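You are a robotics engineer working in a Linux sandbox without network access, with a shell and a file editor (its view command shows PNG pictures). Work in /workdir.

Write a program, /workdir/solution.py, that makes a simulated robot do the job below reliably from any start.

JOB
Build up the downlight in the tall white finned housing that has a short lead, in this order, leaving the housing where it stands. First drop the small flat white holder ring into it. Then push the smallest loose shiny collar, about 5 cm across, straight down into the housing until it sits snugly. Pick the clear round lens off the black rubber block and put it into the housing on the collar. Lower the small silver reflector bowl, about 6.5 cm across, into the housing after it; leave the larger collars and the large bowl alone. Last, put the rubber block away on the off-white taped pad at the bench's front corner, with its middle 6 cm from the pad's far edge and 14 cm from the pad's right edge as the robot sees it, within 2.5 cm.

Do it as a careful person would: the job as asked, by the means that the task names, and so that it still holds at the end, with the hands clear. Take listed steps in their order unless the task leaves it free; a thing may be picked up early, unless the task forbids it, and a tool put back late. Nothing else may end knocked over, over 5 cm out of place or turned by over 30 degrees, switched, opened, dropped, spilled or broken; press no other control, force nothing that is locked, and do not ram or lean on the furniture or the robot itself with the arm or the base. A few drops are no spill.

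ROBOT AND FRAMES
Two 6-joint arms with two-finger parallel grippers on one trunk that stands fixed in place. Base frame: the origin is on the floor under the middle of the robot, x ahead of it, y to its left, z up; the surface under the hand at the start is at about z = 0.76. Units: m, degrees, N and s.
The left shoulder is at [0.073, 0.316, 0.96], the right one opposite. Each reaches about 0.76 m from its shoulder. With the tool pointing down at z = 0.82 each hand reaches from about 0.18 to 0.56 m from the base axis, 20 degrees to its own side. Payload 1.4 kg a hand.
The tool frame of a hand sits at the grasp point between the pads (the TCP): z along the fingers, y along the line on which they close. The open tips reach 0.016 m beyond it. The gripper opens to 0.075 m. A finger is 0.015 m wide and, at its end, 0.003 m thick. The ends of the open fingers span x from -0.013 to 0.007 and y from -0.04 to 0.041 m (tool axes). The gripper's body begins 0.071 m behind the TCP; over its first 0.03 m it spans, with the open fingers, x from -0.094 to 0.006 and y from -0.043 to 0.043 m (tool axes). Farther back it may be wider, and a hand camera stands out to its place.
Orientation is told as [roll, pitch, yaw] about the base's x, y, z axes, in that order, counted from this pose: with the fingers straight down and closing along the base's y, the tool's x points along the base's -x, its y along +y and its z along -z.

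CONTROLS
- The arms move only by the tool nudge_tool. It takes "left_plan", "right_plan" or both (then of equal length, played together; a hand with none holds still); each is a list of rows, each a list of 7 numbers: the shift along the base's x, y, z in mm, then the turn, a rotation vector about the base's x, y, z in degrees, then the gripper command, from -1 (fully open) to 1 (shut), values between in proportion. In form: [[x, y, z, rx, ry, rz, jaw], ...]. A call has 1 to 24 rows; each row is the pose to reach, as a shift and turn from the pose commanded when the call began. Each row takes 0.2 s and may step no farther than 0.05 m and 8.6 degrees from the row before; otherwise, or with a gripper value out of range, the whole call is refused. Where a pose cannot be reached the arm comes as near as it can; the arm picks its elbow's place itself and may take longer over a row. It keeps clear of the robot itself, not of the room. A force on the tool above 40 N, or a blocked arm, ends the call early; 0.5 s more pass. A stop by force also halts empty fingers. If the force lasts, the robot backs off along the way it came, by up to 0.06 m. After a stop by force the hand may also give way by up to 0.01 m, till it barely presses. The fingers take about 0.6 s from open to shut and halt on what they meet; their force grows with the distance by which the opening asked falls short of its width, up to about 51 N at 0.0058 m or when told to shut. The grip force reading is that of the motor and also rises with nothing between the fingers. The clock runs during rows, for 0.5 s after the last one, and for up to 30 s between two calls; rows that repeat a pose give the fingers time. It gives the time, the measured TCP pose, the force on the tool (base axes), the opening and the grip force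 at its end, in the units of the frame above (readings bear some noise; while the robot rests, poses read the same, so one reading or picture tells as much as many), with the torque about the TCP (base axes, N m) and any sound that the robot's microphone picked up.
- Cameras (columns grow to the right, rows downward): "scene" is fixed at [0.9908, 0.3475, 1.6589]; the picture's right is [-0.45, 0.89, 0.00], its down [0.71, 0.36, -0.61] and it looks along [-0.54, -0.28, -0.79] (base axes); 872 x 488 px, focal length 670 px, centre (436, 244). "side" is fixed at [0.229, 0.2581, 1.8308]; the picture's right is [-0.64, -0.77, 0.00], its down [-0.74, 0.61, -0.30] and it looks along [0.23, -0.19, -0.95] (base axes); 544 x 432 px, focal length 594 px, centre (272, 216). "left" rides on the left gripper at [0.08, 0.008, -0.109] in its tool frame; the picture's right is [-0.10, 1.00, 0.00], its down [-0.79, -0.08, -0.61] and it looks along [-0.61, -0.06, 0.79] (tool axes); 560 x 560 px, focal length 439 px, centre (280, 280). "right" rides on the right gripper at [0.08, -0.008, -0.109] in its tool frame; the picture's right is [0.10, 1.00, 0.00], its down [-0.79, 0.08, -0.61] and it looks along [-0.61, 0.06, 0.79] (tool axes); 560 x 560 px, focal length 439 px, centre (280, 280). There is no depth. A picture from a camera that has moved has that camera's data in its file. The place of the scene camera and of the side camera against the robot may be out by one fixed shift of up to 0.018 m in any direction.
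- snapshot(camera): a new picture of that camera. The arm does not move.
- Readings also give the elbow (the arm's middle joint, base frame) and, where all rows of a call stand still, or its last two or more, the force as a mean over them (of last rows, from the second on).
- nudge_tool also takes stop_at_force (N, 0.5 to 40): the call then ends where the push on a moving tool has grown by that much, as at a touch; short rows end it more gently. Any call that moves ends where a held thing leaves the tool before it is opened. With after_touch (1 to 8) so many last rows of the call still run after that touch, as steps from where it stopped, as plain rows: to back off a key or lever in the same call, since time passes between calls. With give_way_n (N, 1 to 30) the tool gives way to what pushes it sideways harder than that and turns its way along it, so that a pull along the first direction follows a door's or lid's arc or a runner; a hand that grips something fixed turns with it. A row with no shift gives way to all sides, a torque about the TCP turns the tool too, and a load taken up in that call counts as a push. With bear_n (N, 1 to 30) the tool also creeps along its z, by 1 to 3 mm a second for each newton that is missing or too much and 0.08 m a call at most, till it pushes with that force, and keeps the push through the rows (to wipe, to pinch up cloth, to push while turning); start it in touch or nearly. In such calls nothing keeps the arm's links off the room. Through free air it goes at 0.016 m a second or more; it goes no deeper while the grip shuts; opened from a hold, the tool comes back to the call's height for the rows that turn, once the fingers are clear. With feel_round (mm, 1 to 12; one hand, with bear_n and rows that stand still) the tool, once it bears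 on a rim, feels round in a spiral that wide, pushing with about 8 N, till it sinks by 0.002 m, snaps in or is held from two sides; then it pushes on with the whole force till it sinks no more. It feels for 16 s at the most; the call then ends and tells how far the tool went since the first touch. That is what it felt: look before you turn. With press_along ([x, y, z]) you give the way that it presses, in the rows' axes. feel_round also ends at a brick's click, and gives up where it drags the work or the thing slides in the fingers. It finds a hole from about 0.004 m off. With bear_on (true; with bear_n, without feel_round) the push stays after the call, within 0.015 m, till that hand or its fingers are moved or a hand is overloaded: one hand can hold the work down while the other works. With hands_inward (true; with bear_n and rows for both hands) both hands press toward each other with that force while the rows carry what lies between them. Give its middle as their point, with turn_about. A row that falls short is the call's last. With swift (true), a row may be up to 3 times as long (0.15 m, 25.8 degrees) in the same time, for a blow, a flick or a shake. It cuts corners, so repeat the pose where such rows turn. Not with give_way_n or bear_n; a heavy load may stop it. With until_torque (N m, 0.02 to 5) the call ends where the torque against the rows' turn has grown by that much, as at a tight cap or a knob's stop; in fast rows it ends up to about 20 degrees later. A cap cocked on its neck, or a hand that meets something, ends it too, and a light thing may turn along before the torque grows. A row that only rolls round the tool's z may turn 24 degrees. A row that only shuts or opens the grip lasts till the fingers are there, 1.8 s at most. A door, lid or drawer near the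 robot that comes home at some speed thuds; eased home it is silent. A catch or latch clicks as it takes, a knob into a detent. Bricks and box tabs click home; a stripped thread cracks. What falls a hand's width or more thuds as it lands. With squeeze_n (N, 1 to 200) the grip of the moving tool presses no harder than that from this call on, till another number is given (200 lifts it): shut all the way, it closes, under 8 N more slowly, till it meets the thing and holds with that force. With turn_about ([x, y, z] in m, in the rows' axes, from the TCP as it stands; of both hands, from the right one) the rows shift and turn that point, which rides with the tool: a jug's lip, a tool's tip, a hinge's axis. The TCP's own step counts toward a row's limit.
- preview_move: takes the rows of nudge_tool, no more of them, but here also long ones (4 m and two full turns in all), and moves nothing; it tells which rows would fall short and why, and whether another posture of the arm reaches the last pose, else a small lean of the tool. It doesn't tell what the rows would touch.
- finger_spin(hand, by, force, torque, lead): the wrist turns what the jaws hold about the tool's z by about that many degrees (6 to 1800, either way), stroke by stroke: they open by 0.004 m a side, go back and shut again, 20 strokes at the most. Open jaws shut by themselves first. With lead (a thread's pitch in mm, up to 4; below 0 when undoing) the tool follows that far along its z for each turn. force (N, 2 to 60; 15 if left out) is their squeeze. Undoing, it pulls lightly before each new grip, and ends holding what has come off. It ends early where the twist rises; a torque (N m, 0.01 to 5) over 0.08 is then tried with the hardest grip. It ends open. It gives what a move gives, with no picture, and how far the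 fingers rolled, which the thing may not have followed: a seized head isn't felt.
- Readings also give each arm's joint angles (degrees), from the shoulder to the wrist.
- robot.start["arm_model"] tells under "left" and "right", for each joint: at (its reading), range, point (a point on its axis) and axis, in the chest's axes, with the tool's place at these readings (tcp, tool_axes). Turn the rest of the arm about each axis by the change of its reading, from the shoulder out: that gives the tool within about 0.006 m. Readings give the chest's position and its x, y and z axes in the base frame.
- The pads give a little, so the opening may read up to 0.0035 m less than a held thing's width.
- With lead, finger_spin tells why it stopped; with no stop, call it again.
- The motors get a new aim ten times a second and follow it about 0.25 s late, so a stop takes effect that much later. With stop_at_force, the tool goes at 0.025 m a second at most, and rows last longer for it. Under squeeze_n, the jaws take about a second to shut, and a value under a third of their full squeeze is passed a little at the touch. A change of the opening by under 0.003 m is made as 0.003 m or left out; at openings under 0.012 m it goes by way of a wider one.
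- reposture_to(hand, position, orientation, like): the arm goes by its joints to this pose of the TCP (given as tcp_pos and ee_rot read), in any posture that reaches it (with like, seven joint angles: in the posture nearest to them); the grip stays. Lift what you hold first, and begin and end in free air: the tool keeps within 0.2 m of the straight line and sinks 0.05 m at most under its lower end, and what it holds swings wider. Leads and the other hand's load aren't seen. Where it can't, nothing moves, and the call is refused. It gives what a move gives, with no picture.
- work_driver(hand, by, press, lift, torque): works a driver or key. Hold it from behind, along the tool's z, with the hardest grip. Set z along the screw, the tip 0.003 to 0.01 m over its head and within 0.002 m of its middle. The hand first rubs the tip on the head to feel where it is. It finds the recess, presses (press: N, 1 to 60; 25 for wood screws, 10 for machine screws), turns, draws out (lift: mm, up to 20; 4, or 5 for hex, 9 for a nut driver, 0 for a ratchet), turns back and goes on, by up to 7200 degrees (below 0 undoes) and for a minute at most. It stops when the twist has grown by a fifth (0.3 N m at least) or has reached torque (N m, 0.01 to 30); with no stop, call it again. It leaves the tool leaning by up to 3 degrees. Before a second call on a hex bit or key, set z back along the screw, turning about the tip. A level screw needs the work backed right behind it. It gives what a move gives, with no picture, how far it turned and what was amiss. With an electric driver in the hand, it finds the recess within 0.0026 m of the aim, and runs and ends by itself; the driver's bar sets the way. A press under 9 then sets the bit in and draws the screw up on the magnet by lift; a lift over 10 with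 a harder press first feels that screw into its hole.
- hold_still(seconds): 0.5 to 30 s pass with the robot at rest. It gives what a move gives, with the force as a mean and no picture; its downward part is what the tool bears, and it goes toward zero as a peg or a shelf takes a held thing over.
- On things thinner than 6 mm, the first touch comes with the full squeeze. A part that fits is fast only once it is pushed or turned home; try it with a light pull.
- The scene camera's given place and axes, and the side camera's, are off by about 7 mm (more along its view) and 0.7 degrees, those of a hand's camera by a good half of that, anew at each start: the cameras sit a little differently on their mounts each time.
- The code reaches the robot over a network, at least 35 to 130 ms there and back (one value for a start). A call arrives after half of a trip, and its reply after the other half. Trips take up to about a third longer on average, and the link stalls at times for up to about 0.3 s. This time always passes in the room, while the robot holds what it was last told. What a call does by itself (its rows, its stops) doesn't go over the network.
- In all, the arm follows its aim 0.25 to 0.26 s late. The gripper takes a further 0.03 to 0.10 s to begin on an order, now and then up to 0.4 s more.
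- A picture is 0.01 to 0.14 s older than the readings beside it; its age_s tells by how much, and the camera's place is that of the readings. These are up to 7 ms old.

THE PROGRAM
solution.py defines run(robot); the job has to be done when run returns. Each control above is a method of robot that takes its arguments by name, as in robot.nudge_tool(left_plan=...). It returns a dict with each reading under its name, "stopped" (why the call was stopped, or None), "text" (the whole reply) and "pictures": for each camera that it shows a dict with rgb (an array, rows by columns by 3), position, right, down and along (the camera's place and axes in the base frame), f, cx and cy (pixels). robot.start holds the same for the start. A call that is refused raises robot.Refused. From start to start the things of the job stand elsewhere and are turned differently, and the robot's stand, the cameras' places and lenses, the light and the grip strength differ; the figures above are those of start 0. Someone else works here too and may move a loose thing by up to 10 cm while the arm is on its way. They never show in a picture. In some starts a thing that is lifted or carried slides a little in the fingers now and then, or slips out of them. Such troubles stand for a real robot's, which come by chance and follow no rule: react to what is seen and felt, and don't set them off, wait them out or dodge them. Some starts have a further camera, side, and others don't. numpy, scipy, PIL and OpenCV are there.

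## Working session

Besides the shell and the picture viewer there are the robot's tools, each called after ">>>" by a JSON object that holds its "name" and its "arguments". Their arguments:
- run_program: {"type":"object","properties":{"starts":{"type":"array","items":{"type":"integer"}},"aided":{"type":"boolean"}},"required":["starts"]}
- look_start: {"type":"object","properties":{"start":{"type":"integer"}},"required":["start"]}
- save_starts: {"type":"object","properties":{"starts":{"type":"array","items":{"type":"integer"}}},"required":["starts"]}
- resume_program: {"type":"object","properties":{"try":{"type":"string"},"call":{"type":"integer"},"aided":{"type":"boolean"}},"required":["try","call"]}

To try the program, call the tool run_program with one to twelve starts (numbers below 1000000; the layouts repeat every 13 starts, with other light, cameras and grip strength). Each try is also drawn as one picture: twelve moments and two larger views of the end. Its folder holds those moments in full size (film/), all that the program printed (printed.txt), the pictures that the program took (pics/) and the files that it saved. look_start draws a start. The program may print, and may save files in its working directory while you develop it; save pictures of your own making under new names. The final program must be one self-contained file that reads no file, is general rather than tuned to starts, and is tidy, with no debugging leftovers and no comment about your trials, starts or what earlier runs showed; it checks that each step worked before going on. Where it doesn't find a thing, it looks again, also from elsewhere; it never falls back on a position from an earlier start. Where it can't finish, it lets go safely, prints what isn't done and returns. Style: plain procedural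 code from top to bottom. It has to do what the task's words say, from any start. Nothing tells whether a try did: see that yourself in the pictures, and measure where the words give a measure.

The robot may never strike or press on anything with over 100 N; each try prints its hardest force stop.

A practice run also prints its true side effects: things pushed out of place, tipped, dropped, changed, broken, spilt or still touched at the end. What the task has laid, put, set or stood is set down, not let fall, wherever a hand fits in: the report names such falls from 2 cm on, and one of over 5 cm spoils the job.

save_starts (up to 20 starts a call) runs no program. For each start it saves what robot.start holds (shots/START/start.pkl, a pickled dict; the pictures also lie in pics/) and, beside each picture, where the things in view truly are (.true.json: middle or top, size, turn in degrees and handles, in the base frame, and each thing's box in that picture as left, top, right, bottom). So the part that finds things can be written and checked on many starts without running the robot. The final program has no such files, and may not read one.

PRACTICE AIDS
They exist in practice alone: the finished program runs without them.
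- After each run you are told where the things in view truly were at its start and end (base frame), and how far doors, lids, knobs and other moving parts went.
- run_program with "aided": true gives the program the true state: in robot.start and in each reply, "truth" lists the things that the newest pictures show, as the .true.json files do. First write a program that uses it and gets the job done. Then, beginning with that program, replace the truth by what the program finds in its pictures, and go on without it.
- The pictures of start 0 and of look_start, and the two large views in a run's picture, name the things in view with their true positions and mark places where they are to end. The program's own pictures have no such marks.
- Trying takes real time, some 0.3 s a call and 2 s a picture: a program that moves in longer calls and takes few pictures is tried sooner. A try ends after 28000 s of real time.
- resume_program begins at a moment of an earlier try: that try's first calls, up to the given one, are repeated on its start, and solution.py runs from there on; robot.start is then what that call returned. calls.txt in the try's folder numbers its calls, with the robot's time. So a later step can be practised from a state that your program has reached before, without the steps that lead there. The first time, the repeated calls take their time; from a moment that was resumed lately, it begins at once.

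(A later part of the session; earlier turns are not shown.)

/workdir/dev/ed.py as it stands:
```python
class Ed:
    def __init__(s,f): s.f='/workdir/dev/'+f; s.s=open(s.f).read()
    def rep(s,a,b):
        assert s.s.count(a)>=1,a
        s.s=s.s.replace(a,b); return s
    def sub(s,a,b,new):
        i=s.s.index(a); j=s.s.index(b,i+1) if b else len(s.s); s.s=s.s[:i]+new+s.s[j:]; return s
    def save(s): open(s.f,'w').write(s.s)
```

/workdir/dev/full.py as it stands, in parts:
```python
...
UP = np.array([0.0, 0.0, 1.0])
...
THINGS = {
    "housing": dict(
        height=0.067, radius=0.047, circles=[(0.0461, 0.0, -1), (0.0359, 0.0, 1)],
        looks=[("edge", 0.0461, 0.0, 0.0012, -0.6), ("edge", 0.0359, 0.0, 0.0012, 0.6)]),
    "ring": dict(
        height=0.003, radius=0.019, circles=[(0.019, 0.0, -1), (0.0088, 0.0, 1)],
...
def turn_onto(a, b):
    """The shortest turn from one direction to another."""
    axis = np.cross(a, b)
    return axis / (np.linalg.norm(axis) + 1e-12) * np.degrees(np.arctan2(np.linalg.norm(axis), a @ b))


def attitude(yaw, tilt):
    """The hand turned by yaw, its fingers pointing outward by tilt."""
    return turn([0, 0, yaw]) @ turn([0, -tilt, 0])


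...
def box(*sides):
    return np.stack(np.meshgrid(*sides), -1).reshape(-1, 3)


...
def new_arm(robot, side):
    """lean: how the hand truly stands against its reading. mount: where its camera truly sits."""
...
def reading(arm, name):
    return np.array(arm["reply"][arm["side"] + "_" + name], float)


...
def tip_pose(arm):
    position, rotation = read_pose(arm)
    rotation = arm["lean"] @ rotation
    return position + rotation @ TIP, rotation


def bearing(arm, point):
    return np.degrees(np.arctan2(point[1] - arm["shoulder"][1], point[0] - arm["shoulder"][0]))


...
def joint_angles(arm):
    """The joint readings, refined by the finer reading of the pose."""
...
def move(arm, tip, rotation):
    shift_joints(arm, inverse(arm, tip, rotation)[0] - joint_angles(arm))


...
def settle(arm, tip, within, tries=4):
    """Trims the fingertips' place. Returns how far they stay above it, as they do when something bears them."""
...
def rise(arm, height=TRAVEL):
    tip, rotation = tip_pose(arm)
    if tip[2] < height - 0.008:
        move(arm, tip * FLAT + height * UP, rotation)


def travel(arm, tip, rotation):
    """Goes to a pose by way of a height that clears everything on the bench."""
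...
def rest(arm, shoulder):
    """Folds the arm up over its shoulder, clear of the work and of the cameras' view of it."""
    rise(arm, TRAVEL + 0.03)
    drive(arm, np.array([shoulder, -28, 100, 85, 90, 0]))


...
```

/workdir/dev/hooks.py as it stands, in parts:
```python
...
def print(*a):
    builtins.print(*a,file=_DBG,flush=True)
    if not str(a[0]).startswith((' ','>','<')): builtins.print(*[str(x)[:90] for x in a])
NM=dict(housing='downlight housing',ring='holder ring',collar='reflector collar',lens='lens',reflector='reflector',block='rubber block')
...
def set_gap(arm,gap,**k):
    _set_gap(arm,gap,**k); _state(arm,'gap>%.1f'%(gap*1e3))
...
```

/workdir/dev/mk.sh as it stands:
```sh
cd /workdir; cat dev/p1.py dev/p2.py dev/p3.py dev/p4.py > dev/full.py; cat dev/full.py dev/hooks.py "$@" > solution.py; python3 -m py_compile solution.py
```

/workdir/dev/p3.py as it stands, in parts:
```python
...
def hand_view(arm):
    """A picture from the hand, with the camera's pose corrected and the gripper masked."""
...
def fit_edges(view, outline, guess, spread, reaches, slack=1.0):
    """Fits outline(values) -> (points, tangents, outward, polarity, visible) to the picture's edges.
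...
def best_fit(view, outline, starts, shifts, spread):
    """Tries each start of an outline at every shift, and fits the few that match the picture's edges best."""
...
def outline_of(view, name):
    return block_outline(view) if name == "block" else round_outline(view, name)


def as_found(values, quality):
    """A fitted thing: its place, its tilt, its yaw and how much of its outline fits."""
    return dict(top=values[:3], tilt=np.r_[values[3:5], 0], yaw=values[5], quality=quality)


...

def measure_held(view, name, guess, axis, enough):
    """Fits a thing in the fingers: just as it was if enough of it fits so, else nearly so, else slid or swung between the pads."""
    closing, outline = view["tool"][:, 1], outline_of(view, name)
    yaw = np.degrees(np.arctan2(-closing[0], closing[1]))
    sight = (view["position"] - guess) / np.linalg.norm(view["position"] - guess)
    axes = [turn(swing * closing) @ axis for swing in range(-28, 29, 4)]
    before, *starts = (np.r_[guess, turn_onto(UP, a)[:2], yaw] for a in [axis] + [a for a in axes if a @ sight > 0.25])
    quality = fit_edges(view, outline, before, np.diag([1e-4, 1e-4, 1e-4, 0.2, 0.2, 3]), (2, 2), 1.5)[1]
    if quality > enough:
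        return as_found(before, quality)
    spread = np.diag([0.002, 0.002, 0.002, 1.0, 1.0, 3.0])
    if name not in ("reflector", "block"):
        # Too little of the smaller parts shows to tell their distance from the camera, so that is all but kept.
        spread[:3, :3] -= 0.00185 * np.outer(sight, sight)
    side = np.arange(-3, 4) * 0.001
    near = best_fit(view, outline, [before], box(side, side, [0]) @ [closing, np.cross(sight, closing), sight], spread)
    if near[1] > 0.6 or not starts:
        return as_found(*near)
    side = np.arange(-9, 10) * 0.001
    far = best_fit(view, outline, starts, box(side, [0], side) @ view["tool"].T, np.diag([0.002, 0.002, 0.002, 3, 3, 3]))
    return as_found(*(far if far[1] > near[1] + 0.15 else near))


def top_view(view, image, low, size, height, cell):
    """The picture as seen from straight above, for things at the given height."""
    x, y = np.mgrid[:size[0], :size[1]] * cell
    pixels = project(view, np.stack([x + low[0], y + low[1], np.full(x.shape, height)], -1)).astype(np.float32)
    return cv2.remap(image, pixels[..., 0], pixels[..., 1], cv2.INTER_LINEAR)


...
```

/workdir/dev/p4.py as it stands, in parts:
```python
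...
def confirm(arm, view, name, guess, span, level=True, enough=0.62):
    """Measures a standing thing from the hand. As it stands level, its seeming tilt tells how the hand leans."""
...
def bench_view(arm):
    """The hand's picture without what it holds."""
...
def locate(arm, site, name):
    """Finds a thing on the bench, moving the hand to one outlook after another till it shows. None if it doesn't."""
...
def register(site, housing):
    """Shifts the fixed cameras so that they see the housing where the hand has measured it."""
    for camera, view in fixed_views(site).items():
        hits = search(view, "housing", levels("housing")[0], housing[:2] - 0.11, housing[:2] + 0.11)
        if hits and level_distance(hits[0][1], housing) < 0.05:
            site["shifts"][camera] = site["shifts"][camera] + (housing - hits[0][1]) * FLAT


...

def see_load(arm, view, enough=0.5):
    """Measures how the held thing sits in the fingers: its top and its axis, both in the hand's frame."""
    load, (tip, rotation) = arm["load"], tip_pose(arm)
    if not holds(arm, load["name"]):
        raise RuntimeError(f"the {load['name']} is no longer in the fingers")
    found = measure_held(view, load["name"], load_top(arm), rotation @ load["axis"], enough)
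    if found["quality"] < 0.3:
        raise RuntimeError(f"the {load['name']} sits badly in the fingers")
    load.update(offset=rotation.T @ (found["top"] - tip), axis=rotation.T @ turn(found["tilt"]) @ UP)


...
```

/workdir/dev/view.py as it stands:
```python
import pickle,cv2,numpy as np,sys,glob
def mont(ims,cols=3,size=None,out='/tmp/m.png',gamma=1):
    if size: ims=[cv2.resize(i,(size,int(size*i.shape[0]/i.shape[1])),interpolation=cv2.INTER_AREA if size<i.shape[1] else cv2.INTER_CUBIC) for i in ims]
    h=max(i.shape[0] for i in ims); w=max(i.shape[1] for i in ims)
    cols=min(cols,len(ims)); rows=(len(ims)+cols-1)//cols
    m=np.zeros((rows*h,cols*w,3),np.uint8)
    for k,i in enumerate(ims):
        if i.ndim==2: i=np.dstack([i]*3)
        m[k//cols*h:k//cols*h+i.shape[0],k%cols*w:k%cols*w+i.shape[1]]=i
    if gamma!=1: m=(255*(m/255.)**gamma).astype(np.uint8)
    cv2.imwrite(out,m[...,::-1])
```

```bash
cd /workdir; cat > dev/cs.sh <<'E'
# compact trace: cs.sh run start from to
awk -v p="$3" -v q="$4" 'index($0,p){c=1} c&&q!=""&&index($0,q){exit} c{print}' /workdir/runs/$(printf %03d $1)_start$2/dbg.txt | grep -v "<travel\|<rise\|rise<\|^> line_up\|TRUE" | sed 's/^ *//; s/  */ /g; s/\[ /[/g; s/ H \[[0-9 -]*\] t0//; s/ err .*//; s/ gap \([0-9.]*\/\)/ \1/; s/ F \[[^]]*\]//; s/confirm housing/rim/' | cut -c1-${W:-130}
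E
sh dev/cs.sh 31 13 "> sink_loose" "> build_in ['lens" | grep -v "take\|^> locate" | head -90
```

```text
> sink_loose [] t=26.1 call=36
. 37 move<sink_loose tip [655. 203.5 812.9] 37.0/12 rin-H [2 0] bot 807 t2
[13] rim [654.7 204.1 832.4] d [0.1 0.2 0.1] tilt [0. 0.] q 0.74
release ring top [654.8 203.7 816.4] off [-0.1 0.3 3.5]
. 39 gap>41.0 tip [653.7 204.5 809.4] 40.9/0 rin-H [1 1] bot 776 t0
. 40 gap>0.0 tip [651.7 205.4 805.5] 0.0/11 rin-H [1 1] bot 776 t0
> look_inside ['ring'] t=33.5 call=41
[14] look_inside housing [654.8 201.1 834.9] d [0.1 -2.9 2.5] tilt [-0.8 0.4] q 0.92
[15] look_inside ring [656.3 201.9 786.2] d [1.9 1.5 0.3] tilt [-0.3 0.2] q 0.99
< tip [681.6 220.6 932.8] gap 0.0 [1.9 1.4 0. ]
> build_in ['collar'] t=35.8 call=44
. 47 travel<look_at tip [596.4 198.4 931.9] 0.0/12 rin-H [1 1] bot 776 t0
. 48 travel<look_at tip [511.2 173.1 932.6] 0.0/11 rin-H [1 1] bot 776 t0
[16] confirm collar [459.9 136.9 785.6] d [0.9 -0.6 -2.4] tilt [-0.4 -0. ] q 0.83
. 51 gap>66.0 tip [426.3 146.6 936. ] 66.1/0 rin-H [1 1] bot 776 t0
[17] confirm collar [459. 138.1 791.7] d [-0.8 -0.1 6.2] tilt [-0.2 0.8] q 0.87
[18] confirm collar [459.3 138.3 791.9] d [-0.4 0. 0.2] tilt [-0.2 -0.1] q 0.89
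. 58 gap>0.0 tip [458.5 137.6 771.8] 51.5/12 rin-H [1 1] bot 776 t0
[19] see_load collar [457.1 137.7 809.9] d [-0.3 -0.8 0. ] tilt [0.5 0. ] q 0.74
> put_in ['collar'] t=50.7 call=60
. 62 travel<line_up tip [522.9 158.8 877.9] 51.5/12 col-H [-131 -44] bot 865 t1
. 63 travel<line_up tip [589.6 179.5 876.8] 51.5/12 col-H [-65 -24] bot 863 t2
[20] see_load collar [651.3 200. 865.2] d [-0.5 -1.1 -0.8] tilt [-0.1 -2.3] q 0.49
[21] rim [655.2 203.9 833.4] d [0.7 2.9 6.4] tilt [0.3 -0.7] q 0.82
. 67 trim<line_up tip [656. 204.8 848.5] 51.5/13 col-H [1 1] bot 833 t2
[22] see_load collar [655.8 204.7 868.5] d [0.4 1.1 0.7] tilt [0.7 -2.3] q 0.46
[23] rim [654.9 204.4 833.3] d [0. 0.7 -0.1] tilt [0.1 -0. ] q 0.86
. 69 trim<line_up tip [657.1 203.6 847.1] 51.5/12 col-H [2 0] bot 833 t2
[24] see_load collar [656.8 203.7 867.2] d [0. 0. 0.] tilt [0.2 -2.4] q 0.53
[25] rim [654.8 203.7 832.3] d [-0. -0.6 -1. ] tilt [-0.1 0.1] q 0.86
. 71 trim<line_up tip [650.5 204.4 837.7] 51.5/13 col-H [-4 1] bot 824 t1
[26] see_load collar [645.6 205.7 860.2] d [-5.2 1.3 2.5] tilt [1.8 -1.4] q 0.64
[27] rim [653.4 203.7 832.2] d [-1.5 -0.1 -0.1] tilt [-0.3 -1.3] q 0.72
. 73 trim<line_up tip [657.6 202.1 842.7] 51.5/12 col-H [3 -1] bot 827 t2
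[28] see_load collar [652.6 203.6 865.2] d [0. 0. 0.] tilt [1.5 -1.8] q 0.73
[29] rim [654.8 203.6 834. ] d [1.9 -0.1 1.9] tilt [0.3 1.2] q 0.96
> sink_loose [] t=59.7 call=74
. 75 move<sink_loose tip [657.6 202.2 828.2] 51.5/12 col-H [3 -1] bot 814 t2
[30] rim [654.8 203.8 832.1] d [-0.5 0.3 -1.9] tilt [-0.1 -0. ] q 0.68
. 77 trim<sink_loose tip [662.3 202.9 823.7] 51.5/13 col-H [7 0] bot 808 t3
[31] rim [654.6 203.4 832.7] d [-0.2 -0.4 0.6] tilt [0.1 -0. ] q 0.72
release collar top [656.5 204.3 846. ] off [-5.8 1.4 22.3]
. 79 gap>55.2 tip [662.1 203.7 822.4] 55.4/0 col-H [8 1] bot 775 t5
. 80 gap>0.0 tip [661. 205.1 817.5] 0.0/23 col-H [8 1] bot 775 t4
> look_inside ['collar'] t=68.8 call=81
[32] look_inside housing [654.6 201.7 834.8] d [-0. -1.8 2.2] tilt [-0.7 0.4] q 0.96
[33] look_inside collar [663.5 201.7 814.3] d [9.1 0.3 3.4] tilt [-0. 1.6] q 0.74
[34] look_inside ring [668.7 207.7 784.1] d [14.4 6.6 -1.7] tilt [-0.1 1.8] q 0.54
< tip [680.2 219.7 931.7] gap 0.0 [9.1 0.2 0. ]
> slide ['collar'] t=71.0 call=84
. 85 gap>0.0 tip [680.3 219.7 931.9] 0.0/23 col-H [8 1] bot 775 t4
[35] rim [655.3 201.5 833.7] d [0.7 -1.9 1. ] tilt [0. 0.1] q 0.96
. 89 move<reach_in tip [667.5 201.3 821.1] 0.0/22 col-H [8 1] bot 775 t4
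. 90 trim<settle tip [662.7 202. 812.6] 0.0/23 col-H [8 1] bot 775 t4
. 91 trim<settle tip [667. 201.6 824.3] 0.0/22 col-H [8 1] bot 775 t4
. 92 trim<settle tip [662.7 202.3 815.8] 0.0/23 col-H [8 1] bot 775 t4
[36] rim [655. 201.8 832.3] d [-0.3 0.3 -1.4] tilt [-0.1 0.1] q 0.89
. 94 trim<settle tip [666.6 201.9 811.7] 0.0/23 col-H [8 1] bot 775 t4
. 95 trim<settle tip [666.4 201.8 811.6] 0.0/22 col-H [8 1] bot 775 t4
. 96 trim<settle tip [662.9 202.6 811.8] 0.0/22 col-H [8 1] bot 775 t4
. 97 slide<g tip [661.6 203.3 809.2] 0.0/22 col-H [7 1] bot 775 t4
. 98 trim<slide tip [661.2 203.3 808.8] 0.0/23 col-H [7 1] bot 775 t4
. 99 trim<slide tip [660.9 203.1 808.9] 0.0/23 col-H [7 1] bot 775 t4
. 100 trim<slide tip [654.5 204.1 808.7] 0.0/23 col-H [0 2] bot 775 t4
. 101 slide<g tip [657.8 202.8 814.4] 0.0/22 col-H [0 2] bot 775 t4
> look_inside ['collar'] t=85.6 call=102
[37] look_inside housing [654.9 201.2 834.8] d [-0.1 -0.6 2.5] tilt [-0.5 0.2] q 0.96
[38] look_inside collar [656.3 203.1 811.5] d [1.6 2.2 0.7] tilt [-0.1 4.2] q 0.83
[39] look_inside ring [660.3 209.2 783.9] d [5.6 8.4 -1.9] tilt [-0.8 1.6] q 0.44
< tip [679. 217.7 923.9] gap 0.0 [1.5 2.2 0. ]
> press_collar [] t=87.9 call=105
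. 106 gap>0.0 tip [679.3 217.7 926.1] 0.0/23 col-H [0 2] bot 775 t4
[40] rim [654.9 201.5 833.7] d [-0.1 -0.2 1.4] tilt [0. -0.1] q 0.95
. 110 move<reach_in tip [658.5 203.4 820.8] 0.0/23 col-H [0 2] bot 775 t4
. 111 trim<settle tip [654.8 204.4 814.4] 0.0/23 col-H [0 2] bot 775 t4
. 112 trim<settle tip [657. 203.9 818.6] 0.0/22 col-H [0 2] bot 775 t4
[41] rim [655. 204. 833.5] d [0.1 2.5 -0.2] tilt [-0.1 -0. ] q 0.88
. 114 trim<settle tip [657.7 206.2 814.5] 0.0/23 col-H [0 2] bot 775 t4
. 115 trim<settle tip [655.7 206.6 813.6] 0.0/23 col-H [0 2] bot 775 t4
. 116 press_collar<g tip [653.5 206.1 809.6] 0.0/22 col-H [0 2] bot 775 t4
. 117 press_collar<g tip [652.2 205.2 807.1] 0.0/23 col-H [0 2] bot 775 t4
. 118 press_collar<g tip [649.7 205.9 803.7] 0.0/22 col-H [0 2] bot 775 t4
. 119 press_collar<g tip [655.7 205.7 810.9] 0.0/22 col-H [3 2] bot 775 t4
< tip [653.6 205.2 844.5] gap 0.0 None
> look_inside ['collar'] t=100.2 call=120
[42] look_inside housing [654.7 201.7 834.3] d [-0.3 -2.3 0.8] tilt [-0.7 0.2] q 0.93
[43] look_inside collar [658.4 203.3 811. ] d [3.8 1.9 0.7] tilt [0.1 4.4] q 0.82
[44] look_inside ring [662. 208.8 784.5] d [7.5 7.7 -0.8] tilt [-0.4 1.1] q 0.50
< tip [681.1 220.8 924.7] gap 0.0 [3.8 1.9 0. ]
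```

```bash
cd /workdir; sh dev/cs.sh 31 14 "> look_inside ['ring" "> build_in ['lens" | grep -v "take\|^> locate\|travel<\|trim<settle\|look_inside housing\|look_inside ring.*q 0.[345]" | head -70; for s in 25 19 21 23; do sh dev/cs.sh 31 $s "> put_in ['collar" "> build_in ['lens" | grep "see_load\|release\|gap>55\|^< tip\|^> slide" | cut -c1-110; done
```

```text
> look_inside ['ring'] t=36.6 call=44
[13] look_inside ring [551.9 82.9 784.5] d [1.9 -1. 0.8] tilt [0. 0.1] q 0.99
< tip [587.3 90. 917.3] gap 0.0 [2. -1. 0.]
> build_in ['collar'] t=39.6 call=48
[14] confirm collar [546.9 579.7 771. ] d [9.9 -0.3 -17. ] tilt [0.3 0.4] q 0.16
[15] confirm collar [523.1 667. 818.9] d [-33.4 -19.5 30.9] tilt [1.2 -1. ] q 0.35
[16] confirm collar [533.2 671.9 809.1] d [12.2 -4.6 21.1] tilt [0.6 -0.9] q 0.24
[17] confirm collar [358.4 38.6 785. ] d [-0.1 -1.4 -3. ] tilt [0.5 0.2] q 0.83
. 61 gap>66.0 tip [337.6 50.8 938.7] 66.0/0 rin-H [2 -1] bot 776 t0
[18] confirm collar [358.1 38.6 790.1] d [-1.1 1.4 4.9] tilt [0.1 0.6] q 0.88
[19] confirm collar [358.5 38.3 790.5] d [-0.2 -0.2 0.4] tilt [0. 0.] q 0.86
. 68 gap>0.0 tip [357.7 38.6 769.8] 51.1/11 rin-H [2 -1] bot 776 t0
[20] see_load collar [356. 40. 807.8] d [-0.3 -0.1 -0.3] tilt [0.4 -0. ] q 0.88
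> put_in ['collar'] t=60.1 call=70
[21] see_load collar [545.4 87.1 870.2] d [-0.1 -0.4 0.2] tilt [0.2 -0.6] q 0.40
[22] rim [546.4 87.9 829.8] d [1.4 0.9 2.8] tilt [0.1 -0.4] q 0.85
. 77 trim<line_up tip [541.6 89.5 836.7] 50.8/11 col-H [-4 1] bot 826 t1
[23] see_load collar [536.8 92. 861.2] d [-5.8 3.3 3.9] tilt [-4. -1.] q 0.61
[24] rim [546.1 87.8 829.7] d [-0. 0.1 -0. ] tilt [0.1 0. ] q 0.78
. 79 move<line_up tip [551.8 89.4 843.3] 50.8/12 col-H [7 3] bot 831 t5
[25] see_load collar [547.3 90.1 867.9] d [0. 0. 0.] tilt [-0.2 -0.1] q 0.63
[26] rim [545.2 85.1 829.7] d [-1. -2.7 -0.1] tilt [-0. -0.1] q 0.90
. 81 trim<line_up tip [549.5 83.2 838.6] 50.8/12 col-H [5 -3] bot 825 t5
[27] see_load collar [545.5 84.5 863.4] d [0. 0. 0.] tilt [-1.2 0.9] q 0.62
[28] rim [545.4 85.3 830.2] d [0.3 0.2 0.5] tilt [-0.2 0.1] q 0.95
> sink_loose [] t=68.2 call=82
. 83 move<sink_loose tip [548.8 82.2 823.2] 50.8/12 col-H [4 -4] bot 810 t5
[29] rim [545. 84.9 829.9] d [-0.4 -0.4 -0.2] tilt [0. -0.2] q 0.83
. 85 trim<sink_loose tip [549.7 83.5 818.9] 50.8/11 col-H [5 -3] bot 806 t5
[30] rim [545.2 85.4 829.9] d [0.2 0.5 0. ] tilt [0.1 0. ] q 0.88
. 87 trim<sink_loose tip [550.5 84. 819.2] 50.8/12 col-H [6 -2] bot 806 t5
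[31] rim [545. 85.4 829.9] d [-0.2 -0. -0.1] tilt [0.1 -0. ] q 0.89
release collar top [546.5 85. 843.9] off [-4.1 1. 24.7]
. 89 gap>55.2 tip [550.2 84.1 819.6] 55.0/0 col-H [6 5] bot 775 t4
. 90 gap>0.0 tip [551.4 83.6 819. ] 0.0/20 col-H [6 5] bot 775 t4
> look_inside ['collar'] t=78.0 call=91
[33] look_inside collar [556.7 88.2 815.7] d [6.8 4.8 7.2] tilt [1.5 1.4] q 0.52
< tip [588.4 88. 916.9] gap 0.0 [6.8 4.7 0. ]
> slide ['collar'] t=80.4 call=94
. 95 gap>0.0 tip [588.4 88.1 916.6] 0.0/20 col-H [6 5] bot 775 t4
[35] rim [546. 87.3 829.9] d [1. 1.9 -0. ] tilt [-0.2 0.1] q 0.95
. 100 move<reach_in tip [552.8 91. 814.4] 0.0/21 col-H [6 5] bot 775 t4
[36] rim [546.3 87.4 829.7] d [0.2 0. -0.1] tilt [-0.1 -0.1] q 0.89
. 103 slide<g tip [551. 91.8 806.9] 0.0/21 col-H [6 5] bot 775 t4
. 104 trim<slide tip [550.5 91.3 806.8] 0.0/20 col-H [6 5] bot 775 t4
. 105 trim<slide tip [547.2 88.2 806.7] 0.0/20 col-H [3 2] bot 775 t4
. 106 trim<slide tip [546.5 87.1 806.3] 0.0/20 col-H [3 2] bot 775 t4
. 107 trim<slide tip [546.6 86.9 806.4] 0.0/20 col-H [3 2] bot 775 t4
. 108 trim<slide tip [546.5 86.9 806.4] 0.0/20 col-H [3 2] bot 775 t4
. 109 trim<slide tip [545.9 86.3 806.3] 0.0/20 col-H [2 2] bot 775 t4
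. 110 slide<g tip [547. 87. 807.9] 0.0/20 col-H [2 2] bot 775 t4
> look_inside ['collar'] t=94.2 call=111
[38] look_inside collar [552. 88. 808.] d [1.8 3.3 -0.3] tilt [-2.6 -1. ] q 0.55
< tip [586.4 89.7 915.3] gap 0.0 [1.8 3.3 -0. ]
> slide ['collar'] t=97.3 call=115
. 116 gap>0.0 tip [586.5 90.2 915.1] 0.0/20 col-H [2 2] bot 775 t4
[40] rim [546.1 87.4 830.7] d [-0.2 0. 1. ] tilt [0.1 -0. ] q 0.95
. 121 move<reach_in tip [549.7 88.1 819.4] 0.0/20 col-H [2 2] bot 775 t4
[41] rim [546.3 87.2 830.9] d [0.2 -0.2 0.1] tilt [-0.2 -0. ] q 0.90
. 127 slide<g tip [545.7 90. 806.6] 0.0/20 col-H [2 2] bot 775 t4
. 128 trim<slide tip [545.7 89.7 806.5] 0.0/20 col-H [2 2] bot 775 t4
. 129 trim<slide tip [545.2 88.2 806.6] 0.0/20 col-H [2 2] bot 775 t4
. 130 trim<slide tip [545.1 87.6 806.9] 0.0/20 col-H [2 2] bot 775 t4
. 131 trim<slide tip [544.9 87.2 806.5] 0.0/20 col-H [2 2] bot 775 t4
. 132 trim<slide tip [545.2 87. 806.8] 0.0/20 col-H [2 2] bot 775 t4
. 133 trim<slide tip [545.1 86.9 806.6] 0.0/20 col-H [2 2] bot 775 t4
. 134 slide<g tip [547. 87.3 808.5] 0.0/20 col-H [3 1] bot 775 t4
> look_inside ['collar'] t=113.7 call=135
[43] look_inside collar [553. 87.4 807.9] d [3. 2.5 -0.2] tilt [-2.1 -0.8] q 0.56
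< tip [587. 90.7 917. ] gap 0.0 [3. 2.5 -0. ]
[31] see_load collar [573.3 144.1 871. ] d [0. 0. 0.] tilt [-0.1 -0.2] q 0.62
[33] see_load collar [574.4 148.5 857.5] d [-0.4 -0.3 -0.5] tilt [0.2 -0.7] q 0.49
[35] see_load collar [574.3 149.3 857.4] d [0.4 0.3 0.4] tilt [0.4 -0.7] q 0.53
[37] see_load collar [574.6 149.1 860. ] d [-0.1 -0.4 0.1] tilt [0.9 -0.2] q 0.42
release collar top [574.4 148.6 838.1] off [1.1 -1. 20.1]
. 133 gap>55.2 tip [573.4 150.1 817.7] 54.9/0 col-H [-1 0] bot 776 t0
< tip [615.4 157.5 916.6] gap 0.0 [-0.2 -0.2 0. ]
< tip [567.7 149.4 841. ] gap 0.0 None
< tip [618.1 154.4 922.8] gap 0.0 [0.2 0.8 0. ]
[22] see_load collar [599.3 4.1 870.8] d [0. 0. 0.] tilt [-0.8 -1.7] q 0.62
[24] see_load collar [591.7 6.1 869.9] d [0. 0. 0.] tilt [-0.9 -1.8] q 0.57
[26] see_load collar [587.4 4.5 865.9] d [0. 0. 0.] tilt [-1.4 -0.4] q 0.55
[28] see_load collar [591.5 2.7 870. ] d [0. 0. 0.] tilt [-1.8 -1.9] q 0.57
release collar top [589.2 6.7 847.8] off [0.5 -0.4 19.6]
. 88 gap>55.2 tip [589.3 5.9 830.1] 55.5/0 col-H [1 2] bot 776 t0
< tip [621.3 10.2 927.4] gap 0.0 [1. 1.8 0. ]
< tip [588.6 6. 848.1] gap 0.0 None
< tip [621.2 11.7 927.1] gap 0.0 [0.9 1.8 0. ]
[17] see_load collar [569. 56.1 873.1] d [0. 0. 0.] tilt [-0.7 -1.7] q 0.57
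[19] see_load collar [571.4 54.6 864.6] d [-0.7 -0.4 -1. ] tilt [-0.8 -0.6] q 0.65
release collar top [571.4 55.6 843.8] off [1.6 -0.8 20.8]
. 71 gap>55.2 tip [569.3 56. 823.5] 54.6/0 col-H [2 0] bot 776 t0
< tip [608.6 58.6 925.2] gap 0.0 [1. 0.2 -0. ]
< tip [562.9 59.3 852.6] gap 0.0 None
< tip [606. 58.9 917.6] gap 0.0 [2.6 0.4 0. ]
[21] see_load collar [515.8 51.1 868.6] d [-0.9 0.2 -1.6] tilt [0. -0.2] q 0.75
[23] see_load collar [514.2 50.3 859.6] d [0. 0. 0.] tilt [-0.1 0.3] q 0.71
release collar top [515.4 49.2 839.7] off [0.3 -0.4 19.4]
. 80 gap>55.2 tip [515.6 49.8 819.4] 55.1/0 col-H [0 0] bot 776 t0
< tip [562.2 45.3 913.3] gap 0.0 [1. 0.3 0. ]
< tip [514.1 50.6 841.5] gap 0.0 None
< tip [562.7 45.4 911.4] gap 0.0 [1.4 -0.4 0. ]
```

```bash
cd /workdir; python3 dev/lg.py "31.13:19,20,22,26 31.14:20,21,23 31.25:37" "dict(half=95,K=1.7,cols=4,dots=True)"; sh dev/cs.sh 31 25 "> take ['ring" "> build_in ['collar" | grep -v "travel<\|trim<settle\|look_inside housing" | head -64
```

```text
> take ['ring', 23] t=9.6 call=14
. 15 gap>52.0 tip [403.8 365.2 911.7] 52.1/0
[2] confirm ring [435.9 378.2 764.5] d [1.1 6.3 -2.4] tilt [0.7 -0. ] q 0.99
. 19 move<take tip [434.4 376.6 774.8] 52.1/0
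[3] confirm ring [434.7 378.1 764.1] d [-1.2 0.6 -0.4] tilt [0.1 0.1] q 0.99
. 21 move<take tip [433.7 377.7 760.1] 52.1/0
. 22 gap>0.0 tip [433.9 379.7 760. ] 36.1/11
STOPPED reposture_to stopped (left hand): the held thing left the tool; the commanded pose is now the measured one 
. 23 move<take tip [432.5 378.8 778. ] 26.9/0 rin-H [-135 229] bot 760 t0
< raised take RuntimeError('stopped (left hand): the held thing left the tool; the commanded pose is now the measured one')
ring: stopped (left hand): the held thing left the tool; the commanded pose is now the measured one
> let_go [] t=18.7 call=23
. 26 gap>75.0 tip [432.8 378.3 879. ] 74.8/0 rin-H [-135 229] bot 760 t0
> locate ['ring'] t=23.4 call=26
[4] confirm ring [436.4 370.1 765.8] d [-1.6 0.1 2.8] tilt [-0.3 -0.1] q 0.83
> take ['ring', 23] t=26.2 call=30
. 31 gap>52.0 tip [409.8 366.7 912.9] 51.0/0 rin-H [-135 229] bot 760 t0
[5] confirm ring [438.7 378.5 764.4] d [2.6 7.5 -1.4] tilt [-0.1 -0.1] q 0.99
. 35 move<take tip [437.2 377.9 774.6] 51.0/0 rin-H [-135 229] bot 760 t0
[6] confirm ring [437.3 378.9 764.3] d [-1.3 0.3 -0.1] tilt [-0.1 0.2] q 1.00
. 37 move<take tip [436.4 378.1 760. ] 51.0/0 rin-H [-135 229] bot 760 t0
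. 38 gap>0.0 tip [436.6 378.5 760. ] 36.1/14 rin-H [-135 229] bot 760 t0
STOPPED reposture_to stopped (left hand): the held thing left the tool; the commanded pose is now the measured one 
. 39 move<take tip [435.7 378.7 777.4] 25.2/0 rin-H [-135 227] bot 760 t0
< raised take RuntimeError('stopped (left hand): the held thing left the tool; the commanded pose is now the measured one')
ring: stopped (left hand): the held thing left the tool; the commanded pose is now the measured one
> let_go [] t=36.5 call=39
. 42 gap>75.0 tip [436.4 378.6 879.1] 75.0/0 rin-H [-135 227] bot 760 t0
> locate ['ring'] t=41.4 call=42
[7] confirm ring [437. 367.9 765.8] d [-1. -0.6 2.8] tilt [-0.4 0.1] q 0.86
> take ['ring', 23] t=44.4 call=46
. 47 gap>52.0 tip [408.9 364.8 912.2] 51.0/0 rin-H [-135 227] bot 760 t0
[8] confirm ring [439.3 375.5 764.5] d [1.9 6.4 -1.4] tilt [-0. -0.1] q 1.00
. 51 move<take tip [438.4 374.5 775.4] 51.0/0 rin-H [-99 227] bot 760 t0
[9] confirm ring [446.4 376.7 764.1] d [7.2 1.2 -0.3] tilt [-0. 0.1] q 0.99
. 53 move<take tip [446.8 376. 761.2] 51.0/0 rin-H [-74 226] bot 760 t0
. 54 gap>0.0 tip [447.9 376.3 760.4] 0.3/0 rin-H [-74 226] bot 760 t0
. 55 gap>52.0 tip [447.8 375. 760.3] 51.5/0 rin-H [-74 226] bot 760 t0
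< raised take RuntimeError('the fingers missed the ring')
ring: the fingers missed the ring
> let_go [] t=57.2 call=55
. 58 gap>75.0 tip [450.7 376.6 882.1] 74.8/0 rin-H [-74 226] bot 760 t0
> locate ['ring'] t=61.8 call=58
[10] confirm ring [497.8 367.2 765. ] d [-0.2 0.2 2. ] tilt [-0.3 0.1] q 0.95
> take ['ring', 23] t=64.9 call=62
. 63 gap>52.0 tip [470.6 365. 911.3] 52.1/0 rin-H [-74 226] bot 760 t0
[11] confirm ring [498.5 372.8 764.4] d [0.5 4.8 -0.6] tilt [0.3 0.3] q 1.00
. 67 move<take tip [498.4 371.3 775.3] 52.1/0 rin-H [-74 226] bot 760 t0
[12] confirm ring [497.9 375.1 764.1] d [-0.9 2.6 -0.2] tilt [-0.2 0.1] q 0.99
. 69 move<take tip [498.2 374.9 760. ] 52.1/0 rin-H [-74 226] bot 760 t0
. 70 gap>0.0 tip [498. 377.2 760. ] 37.2/10 rin-H [-74 228] bot 760 t0
. 71 move<take tip [494.5 377.6 775.4] 37.2/10 rin-H [-78 228] bot 774 t2
[13] see_load ring [494.5 377.4 779.8] d [-0.1 1.9 0.3] tilt [-0.5 1.4] q 0.86
> put_in ['ring'] t=74.6 call=72
[14] see_load ring [572.8 140.6 842.7] d [0. 0. 0.] tilt [-0.2 1.2] q 0.80
[15] rim [576.1 149.4 828.6] d [2.6 9.9 1.6] tilt [-0.2 -0.8] q 0.89
. 80 move<line_up tip [574.2 150.4 825.5] 37.2/10 rin-H [0 1] bot 824 t1
[16] see_load ring [574.1 150.3 829.9] d [0. 0. 0.] tilt [-0.3 1.3] q 0.98
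[17] rim [575.3 148.6 829.5] d [-0.5 -1. 0.9] tilt [-0.1 -0.1] q 0.94
. 82 trim<line_up tip [575.4 149.5 829.2] 37.2/10 rin-H [1 0] bot 828 t1
[18] see_load ring [575.2 149.4 833.6] d [0. 0. 0.] tilt [-0.8 1. ] q 0.97
[19] rim [575.1 148.8 829.1] d [-0.1 0.2 -0.4] tilt [-0. 0.] q 0.96
> sink_loose [] t=81.8 call=83
. 84 move<sink_loose tip [578. 148.7 810.1] 37.2/10 rin-H [3 0] bot 810 t1
```

View /tmp/m.png

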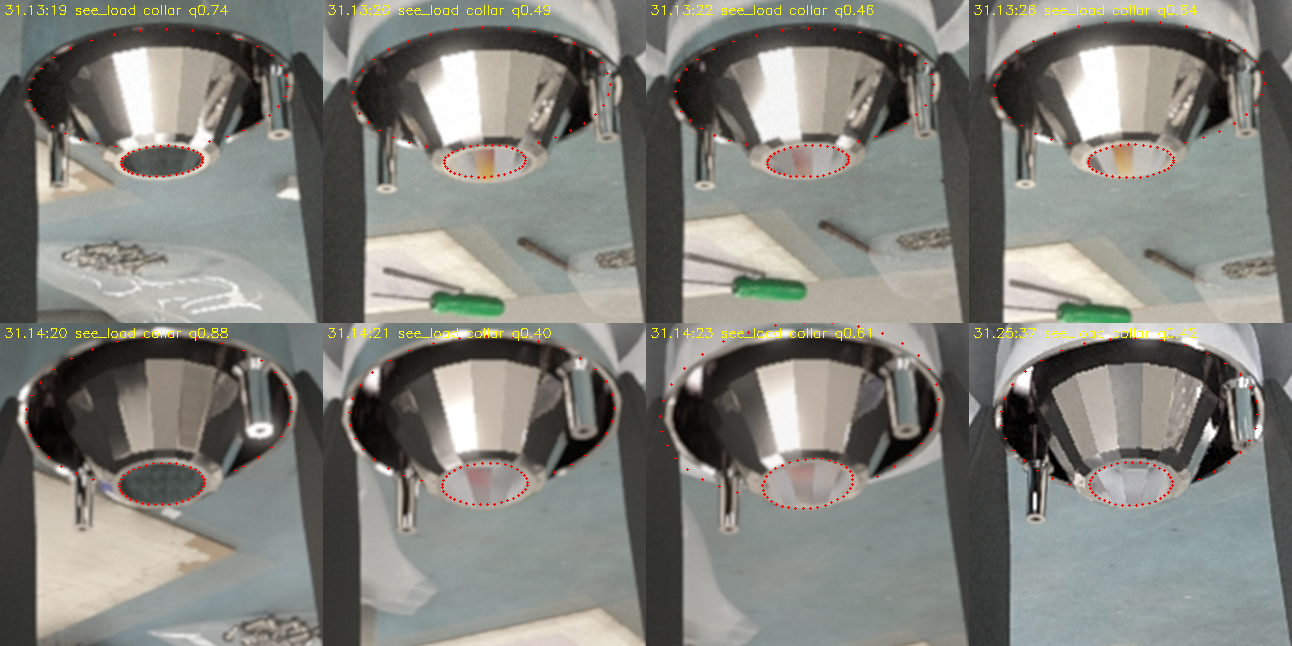

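```bash
cd /workdir; cat > /tmp/e.py <<'E'
import sys; sys.path.insert(0,'/workdir/dev')
from ed import Ed
e=Ed('p3.py')
e.sub('def measure_held','def top_view','''def measure_held(view, name, guess, axis, enough):
    """Fits a thing in the fingers. Unless enough of it fits as before, it has shifted with the pads or slid down them."""
    closing, outline = view["tool"][:, 1], outline_of(view, name)
    before = np.r_[guess, turn_onto(UP, axis)[:2], np.degrees(np.arctan2(-closing[0], closing[1]))]
    quality = fit_edges(view, outline, before, np.diag([1e-4, 1e-4, 1e-4, 0.2, 0.2, 3]), (2, 2), 1.5)[1]
    if quality > enough:
        return as_found(before, quality)
    # Too little of the smaller parts shows to tell their distance from the camera, so they keep their place outward.
    ways, spread = np.array([closing, UP, np.cross(closing, UP)]), np.diag([0.002, 0.002, 0.002, 1.5, 1.5, 3.0])
    spread[:3, :3] = ways * [[0.002], [0.002], [0.002 if name in ("reflector", "block") else 0.00015]]
    shifts = box(np.arange(-3, 4), np.arange(-6, 4), [0]) @ ways * 0.001
    return as_found(*best_fit(view, outline, [before], shifts, spread))


''')
e.save()
e=Ed('p4.py')
e.rep('def see_load(arm, view, enough=0.5):','def see_load(arm, view, enough=0.4):')
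e.save()
E
python3 /tmp/e.py; cat > dev/x8.py <<'E'

def _run(robot):
    left,right=new_arm(robot,'left'),new_arm(robot,'right'); left['inward']=-1
    site = dict(robot=robot, left=left, right=right, places={}, loose=["housing", "ring", "reflector", "lens", "collar"],
                hands={name: ["left"] for name in THINGS}, shifts={c: np.zeros(3) for c in ("scene",)})
    if tip_pose(right)[0][1] > -0.25: rest(right, joint_angles(right)[0])
    arm=left; register(site,locate(left,site,'housing')['top']); _R['part']='collar'
    P=builtins.print
    def st():
        hand_view(arm); t=_R['T'][NM['collar']]; return 'gap %.1f/%.0f z %s t%s yaw %s'%(reading(arm,'finger_gap')*1e3,reading(arm,'gripper_force'),t['foot_top_z'][0],t['tilt'],t['yaw'])
    top=locate(arm,site,'collar')['top']
    for depth,sq,swing in ((.004,15,0),(.007,15,0),(.010,15,0),(.007,200,0),(.007,15,45),(.007,15,90),(-.004,15,0)):
        rot=attitude(bearing(arm,top)+swing,23 if swing<60 else 10)
        set_gap(arm,.06); travel(arm,top+.036*UP,rot)
        for h in (.011,-abs(depth)):
            top=confirm(arm,bench_view(arm),'collar',top,.02,enough=.4)['top']
            if h<0: set_gap(arm,.04 if depth>0 else 0)
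            move(arm,top+h*UP,rot); settle(arm,top+h*UP,.0015,3)
        s=f'{depth} {sq} {swing} tip {(tip_pose(arm)[0]-top)*1e3} '
        set_gap(arm,0 if depth>0 else .02,squeeze_n=sq); s+=st(); tip=tip_pose(arm)[0]
        try:
            move(arm,tip+.012*UP,rot); s+=' | up '+st(); move(arm,tip+.001*UP,rot)
        except RuntimeError as e: s+=' | lost '+st()
        P(s); set_gap(arm,.04 if depth>0 else 0); rise(arm)
E
sh dev/mk.sh dev/x8.py; for s in 13 14 25 19 21 23; do echo "== $s"; sh dev/cs.sh 31 $s "> put_in ['refl" "> put_block" | grep "see_load\|sink_close\|gap>20\|^< tip\|look_inside refl" | cut -c1-110 | sed 's/see_load reflector \[[^]]*\]//; s/tip \[[^]]*\]//' | tr '\n' '|' | sed 's/trim<sink_close/c/g; s/  */ /g; s/ref-H//g' | cut -c1-1100; echo; done
```

```text
== 13
[67] d [0. 0. 0.] tilt [1. 0.2] q 0.60|[69] d [-0.6 0.6 -0.6] tilt [1.9 2.2] q 0.69|[71] d [0.4 -0.4 1.1] tilt [1.5 2. ] q 0.67|[73] d [0. 0. 0.] tilt [2. 1.9] q 0.68|> sink_close [] t=182.0 call=207|. 208 c 31.1/0  [0 0] bot 824 t2|. 209 c 31.1/0  [0 -1] bot 816 t2|. 210 c 31.1/0  [0 -1] bot 812 t2|. 211 c 31.1/0  [0 -1] bot 796 t3|. 212 gap>20.0 19.6/0  [3 -3] bot 774 t18|[76] look_inside reflector [652.4 199.5 826.1] d [1.9 -2.3 0.1] tilt [-0.8 2.1] q 0.35|< gap 19.599999999999998 [1.9 -2.3 0. ]|

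== 14
[72] d [0. 0. 0.] tilt [-1.6 -0.1] q 0.56|[74] d [0. 0. 0.] tilt [-0.6 2.1] q 0.55|[76] d [0. 0. 0.] tilt [-0.4 2.1] q 0.54|[78] d [0. 0. 0.] tilt [-1.1 1.5] q 0.68|[80] d [0. 0. 0.] tilt [-0.4 1.8] q 0.63|> sink_close [] t=203.1 call=241|. 242 c 31.5/0  [0 1] bot 827 t3|. 243 c 31.5/0  [0 1] bot 827 t3|. 244 c 31.5/0  [0 1] bot 823 t3|. 245 c 31.5/0  [0 0] bot 811 t3|. 246 c 31.5/0  [0 0] bot 796 t3|. 247 gap>20.0 19.6/0  [0 0] bot 793 t3|[83] look_inside reflector [548.9 85.3 825.1] d [0.6 0.6 -0.3] tilt [-3.4 0.2] q 0.55|< gap 19.599999999999998 [0.6 0.6 -0. ]|

== 25
[72] d [0. 0. 0.] tilt [-0.1 -0.5] q 0.74|[74] d [0. 0. 0.] tilt [-0.1 -0.5] q 0.63|[76] d [0. 0. 0.] tilt [1.8 1.7] q 0.62|[78] d [0. 0. 0.] tilt [1.4 1.8] q 0.67|[80] d [0. 0. 0.] tilt [1.1 1.7] q 0.65|[82] d [0. 0. 0.] tilt [1.1 1.8] q 0.66|> sink_close [] t=206.2 call=238|. 239 c 32.8/0  [0 -1] bot 825 t2|. 240 c 32.8/0  [-1 0] bot 825 t1|. 241 c 32.8/0  [-1 0] bot 812 t1|. 242 c 32.8/0  [0 0] bot 801 t1|. 244 gap>20.0 19.9/0  [1 1] bot 791 t4|[85] look_inside reflector [570.6 147.7 821.9] d [1.6 0.2 0.3] tilt [-0.1 0.6] q 0.53|< gap 19.900000000000002 [1.6 0.2 0. ]|

== 19
[69] d [0. 0. 0.] tilt [-0.6 -2.7] q 0.80|[71] d [0. 0. 0.] tilt [-0.5 0. ] q 0.65|[73] d [0. 0. 0.] tilt [0.6 1.1] q 0.55|[75] d [0. 0. 0.] tilt [-0.2 1. ] q 0.62|> sink_close [] t=162.8 call=196|. 197 c 30.1/0  [0 -1] bot 828 t1|. 198 c 30.1/0  [0 0] bot 826 t1|. 199 c 30.1/0  [-1 0] bot 824 t1|. 200 c 30.1/0  [-1 0] bot 811 t1|. 201 c 30.1/0  [0 1] bot 799 t1|. 202 gap>20.0 20.1/0  [1 0] bot 794 t1|[78] look_inside reflector [595.2 12.3 831.9] d [2.1 2. -0.5] tilt [1.5 -1.4] q 0.42|< gap 20.1 [2.1 2. -0. ]|

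== 21
[60] d [0. 0. 0.] tilt [-0.7 -1.1] q 0.80|[62] d [0. 0. 0.] tilt [-0.2 0.5] q 0.78|[64] d [0. 0. 0.] tilt [-0.1 1.3] q 0.54|[66] d [0. 0. 0.] tilt [-0.3 3.4] q 0.82|[68] d [0. 0. 0.] tilt [0.2 1.5] q 0.81|[70] d [0. 0. 0.] tilt [-0.1 0.9] q 0.83|[72] d [0. 0. 0.] tilt [0.1 1.3] q 0.85|[74] d [-0.8 -0.3 -2.6] tilt [-0.1 0.7] q 0.74|[76] d [1. 0.1 3. ] tilt [0.4 1.3] q 0.75|> sink_close [] t=168.6 call=190|. 191 c 33.2/0  [-1 0] bot 826 t1|. 192 c 33.2/0  [0 0] bot 826 t1|. 193 c 33.2/0  [-1 0] bot 818 t1|. 194 c 33.2/0  [1 0] bot 813 t1|. 195 c 33.2/0  [0 0] bot 795 t2|. 196 gap>20.0 20.1/0  [0 0] bot 794 t2|[79] look_inside reflector [575.3 57.4 830.5] d [-1.7 0.6 0.2] tilt [0.3 2.1] q 0.41|< gap 20.1 [-1.7 0.6 0. ]|

== 23
[52] d [-0. -0.3 -1.5] tilt [0.7 -0.3] q 0.80|[54] d [0. 0. 0.] tilt [0.6 -0.1] q 0.53|[56] d [0.5 -0.1 0.5] tilt [1.6 0.7] q 0.81|> sink_close [] t=145.2 call=164|. 165 c 34.2/0  [0 -1] bot 827 t1|. 166 c 34.2/0  [0 -1] bot 827 t1|. 167 c 34.2/0  [0 -1] bot 827 t1|[58] d [0. 0. 0.] tilt [0.6 -0.9] q 0.57|[60] d [0. 0. 0.] tilt [0.8 -0.6] q 0.86|> sink_close [] t=151.6 call=173|. 174 c 34.2/0  [-2 0] bot 821 t2|. 175 c 34.2/0  [-1 0] bot 811 t1|. 176 c 34.2/0  [0 0] bot 796 t1|. 177 gap>20.0 20.2/0  [0 0] bot 795 t1|[63] look_inside reflector [513.9 51.8 821.5] d [0.1 2.3 0. ] tilt [0.6 -2.4] q 0.46|< gap 20.2 [0.1 2.3 0. ]|
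```

>>> {"name": "run_program", "arguments": {"starts": [3], "aided": true}}

```text
start 3: the program ran to its end; ended at 114 s after 121 calls; force stops 0; side effects: none; picture: runs/032_start3/film.png
truly, at the start (base frame, m): holder ring middle [0.587, 0.343, 0.762], turned 147.0 degrees; downlight housing middle [0.467, 0.103, 0.794], turned -89.0 degrees; reflector collar middle [0.36, 0.04, 0.774], turned -90.0 degrees; first housing mouth top [0.467, 0.103, 0.775], turned -81.0 degrees; lens middle [0.34, 0.14, 0.785], turned -90.0 degrees; reflector middle [0.38, 0.24, 0.776], turned -90.0 degrees; rubber block middle [0.34, 0.14, 0.772], turned -90.0 degrees; taped work pad top [0.334, -0.182, 0.762], turned -90.0 degrees; right driver bit middle [0.325, -0.305, 0.917], turned to -0.0 degrees (shut 0.0, open 360.0); tape roll middle [0.449, -0.368, 0.786], turned -90.0 degrees; right torque collar middle [0.325, -0.305, 0.971], turned to 60.0 degrees (shut 0.0, open 200.0); right start lever middle [0.338, -0.326, 1.057], turned to -0.0 degrees (shut 0.0, open 4.0); LED test bulb middle [0.367, -0.501, 0.69], turned 0.0 degrees; electric screwdriver middle [0.326, -0.305, 1.085], turned -60.0 degrees; rail light plug middle [0.504, -0.511, 0.701], turned 180.0 degrees; tissue paper middle [0.264, -0.215, 0.762], its own corners [[0.224, -0.196, 0.762], [0.245, -0.255, 0.762], [0.303, -0.233, 0.762], [0.282, -0.175, 0.762]], 100% lying open
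truly, at the end (base frame, m): holder ring middle [0.587, 0.343, 0.762], turned 147.0 degrees; downlight housing middle [0.467, 0.103, 0.794], turned -89.0 degrees; reflector collar middle [0.36, 0.038, 0.774], turned -86.0 degrees; first housing mouth top [0.467, 0.103, 0.775], turned -81.0 degrees; lens middle [0.34, 0.14, 0.785], turned -90.0 degrees; reflector middle [0.38, 0.24, 0.776], turned -90.0 degrees; rubber block middle [0.34, 0.14, 0.772], turned -90.0 degrees; taped work pad top [0.334, -0.182, 0.762], turned -90.0 degrees; right driver bit middle [0.325, -0.305, 0.917], turned to -0.0 degrees (shut 0.0, open 360.0); tape roll middle [0.449, -0.368, 0.786], turned -90.0 degrees; right torque collar middle [0.325, -0.305, 0.971], turned to 60.0 degrees (shut 0.0, open 200.0); downlight lead middle [0.417, 0.104, 0.764]; lead connector middle [0.382, 0.12, 0.763], turned -119.0 degrees; right start lever middle [0.338, -0.326, 1.057], turned to -0.0 degrees (shut 0.0, open 4.0); LED test bulb middle [0.367, -0.501, 0.69], turned 0.0 degrees; electric screwdriver middle [0.326, -0.305, 1.085], turned -60.0 degrees
truly, parts that move: right driver bit turns from 0 (shut) to 360 (open) degrees: -0 at the start, -0 to -0 on the way, -0 at the end; right torque collar turns from 0 (shut) to 200 (open) degrees: 60 at the start, 60 to 60 on the way, 60 at the end; right start lever turns from 0 (shut) to 4 (open) degrees: -0 at the start, -0 to -0 on the way, -0 at the end
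0.004 15 0 tip [ 0.4 -0.1 -4.7] gap 0.0/16 z 0.76 t0 yaw -89.0 | up gap 0.0/17 z 0.76 t0 yaw -89.0
0.007 15 0 tip [-0.7  0.7 -7.4] gap 22.2/9 z 0.76 t0 yaw -89.0 | lost gap 11.4/0 z 0.76 t0 yaw -89.0
0.01 15 0 tip [ -0.1   0.1 -10.4] gap 23.1/11 z 0.76 t0 yaw -89.0 | lost gap 15.0/0 z 0.76 t0 yaw -89.0
0.007 200 0 tip [-0.5  0.4 -6.7] gap 0.0/39 z 0.76 t0 yaw -89.0 | up gap 0.0/39 z 0.76 t0 yaw -89.0
0.007 15 45 tip [ 0.9 -0.2 -1.8] gap 26.1/11 z 0.76 t0 yaw -88.0 | lost gap 14.4/2 z 0.76 t0 yaw -87.0
0.007 15 90 tip [ 0.2  0.1 -7.3] gap 22.5/11 z 0.76 t0 yaw -87.0 | lost gap 9.0/0 z 0.76 t0 yaw -86.0
-0.004 15 0 tip [ 2.1 -1.8 -0.4] gap 20.4/0 z 0.76 t0 yaw -86.0 | up gap 20.4/0 z 0.76 t0 yaw -86.0
calls 121 pics 34 real 99 s cpu 4
```

```bash
cd /workdir; ls start0/pics; cat start0/pics/000_scene.json | head -c 600; python3 - <<'E'
from PIL import Image
a=Image.open('start0/pics/000_scene.png').crop((430,405,780,440)).resize((1400,140),Image.LANCZOS)
b=Image.open('start0/pics/000_side.png'); print(b.size)
W=Image.new('RGB',(1400,140+648)); W.paste(a,(0,0)); W.paste(b.resize((816,648),Image.LANCZOS),(0,140)); W.save('/tmp/m.png')
E
```

```text
000_left.json
000_left.png
000_right.json
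000_right.png
000_scene.json
000_scene.png
000_side.json
000_side.png
{"position": [0.9908, 0.3475, 1.6589], "right": [-0.4535, 0.8913, 0.0], "down": [0.7054, 0.3589, -0.6112], "along": [-0.5447, -0.2772, -0.7915], "f": 670.4, "cx": 436.0, "cy": 244.0, "age_s": 0.016}(544, 432)
```

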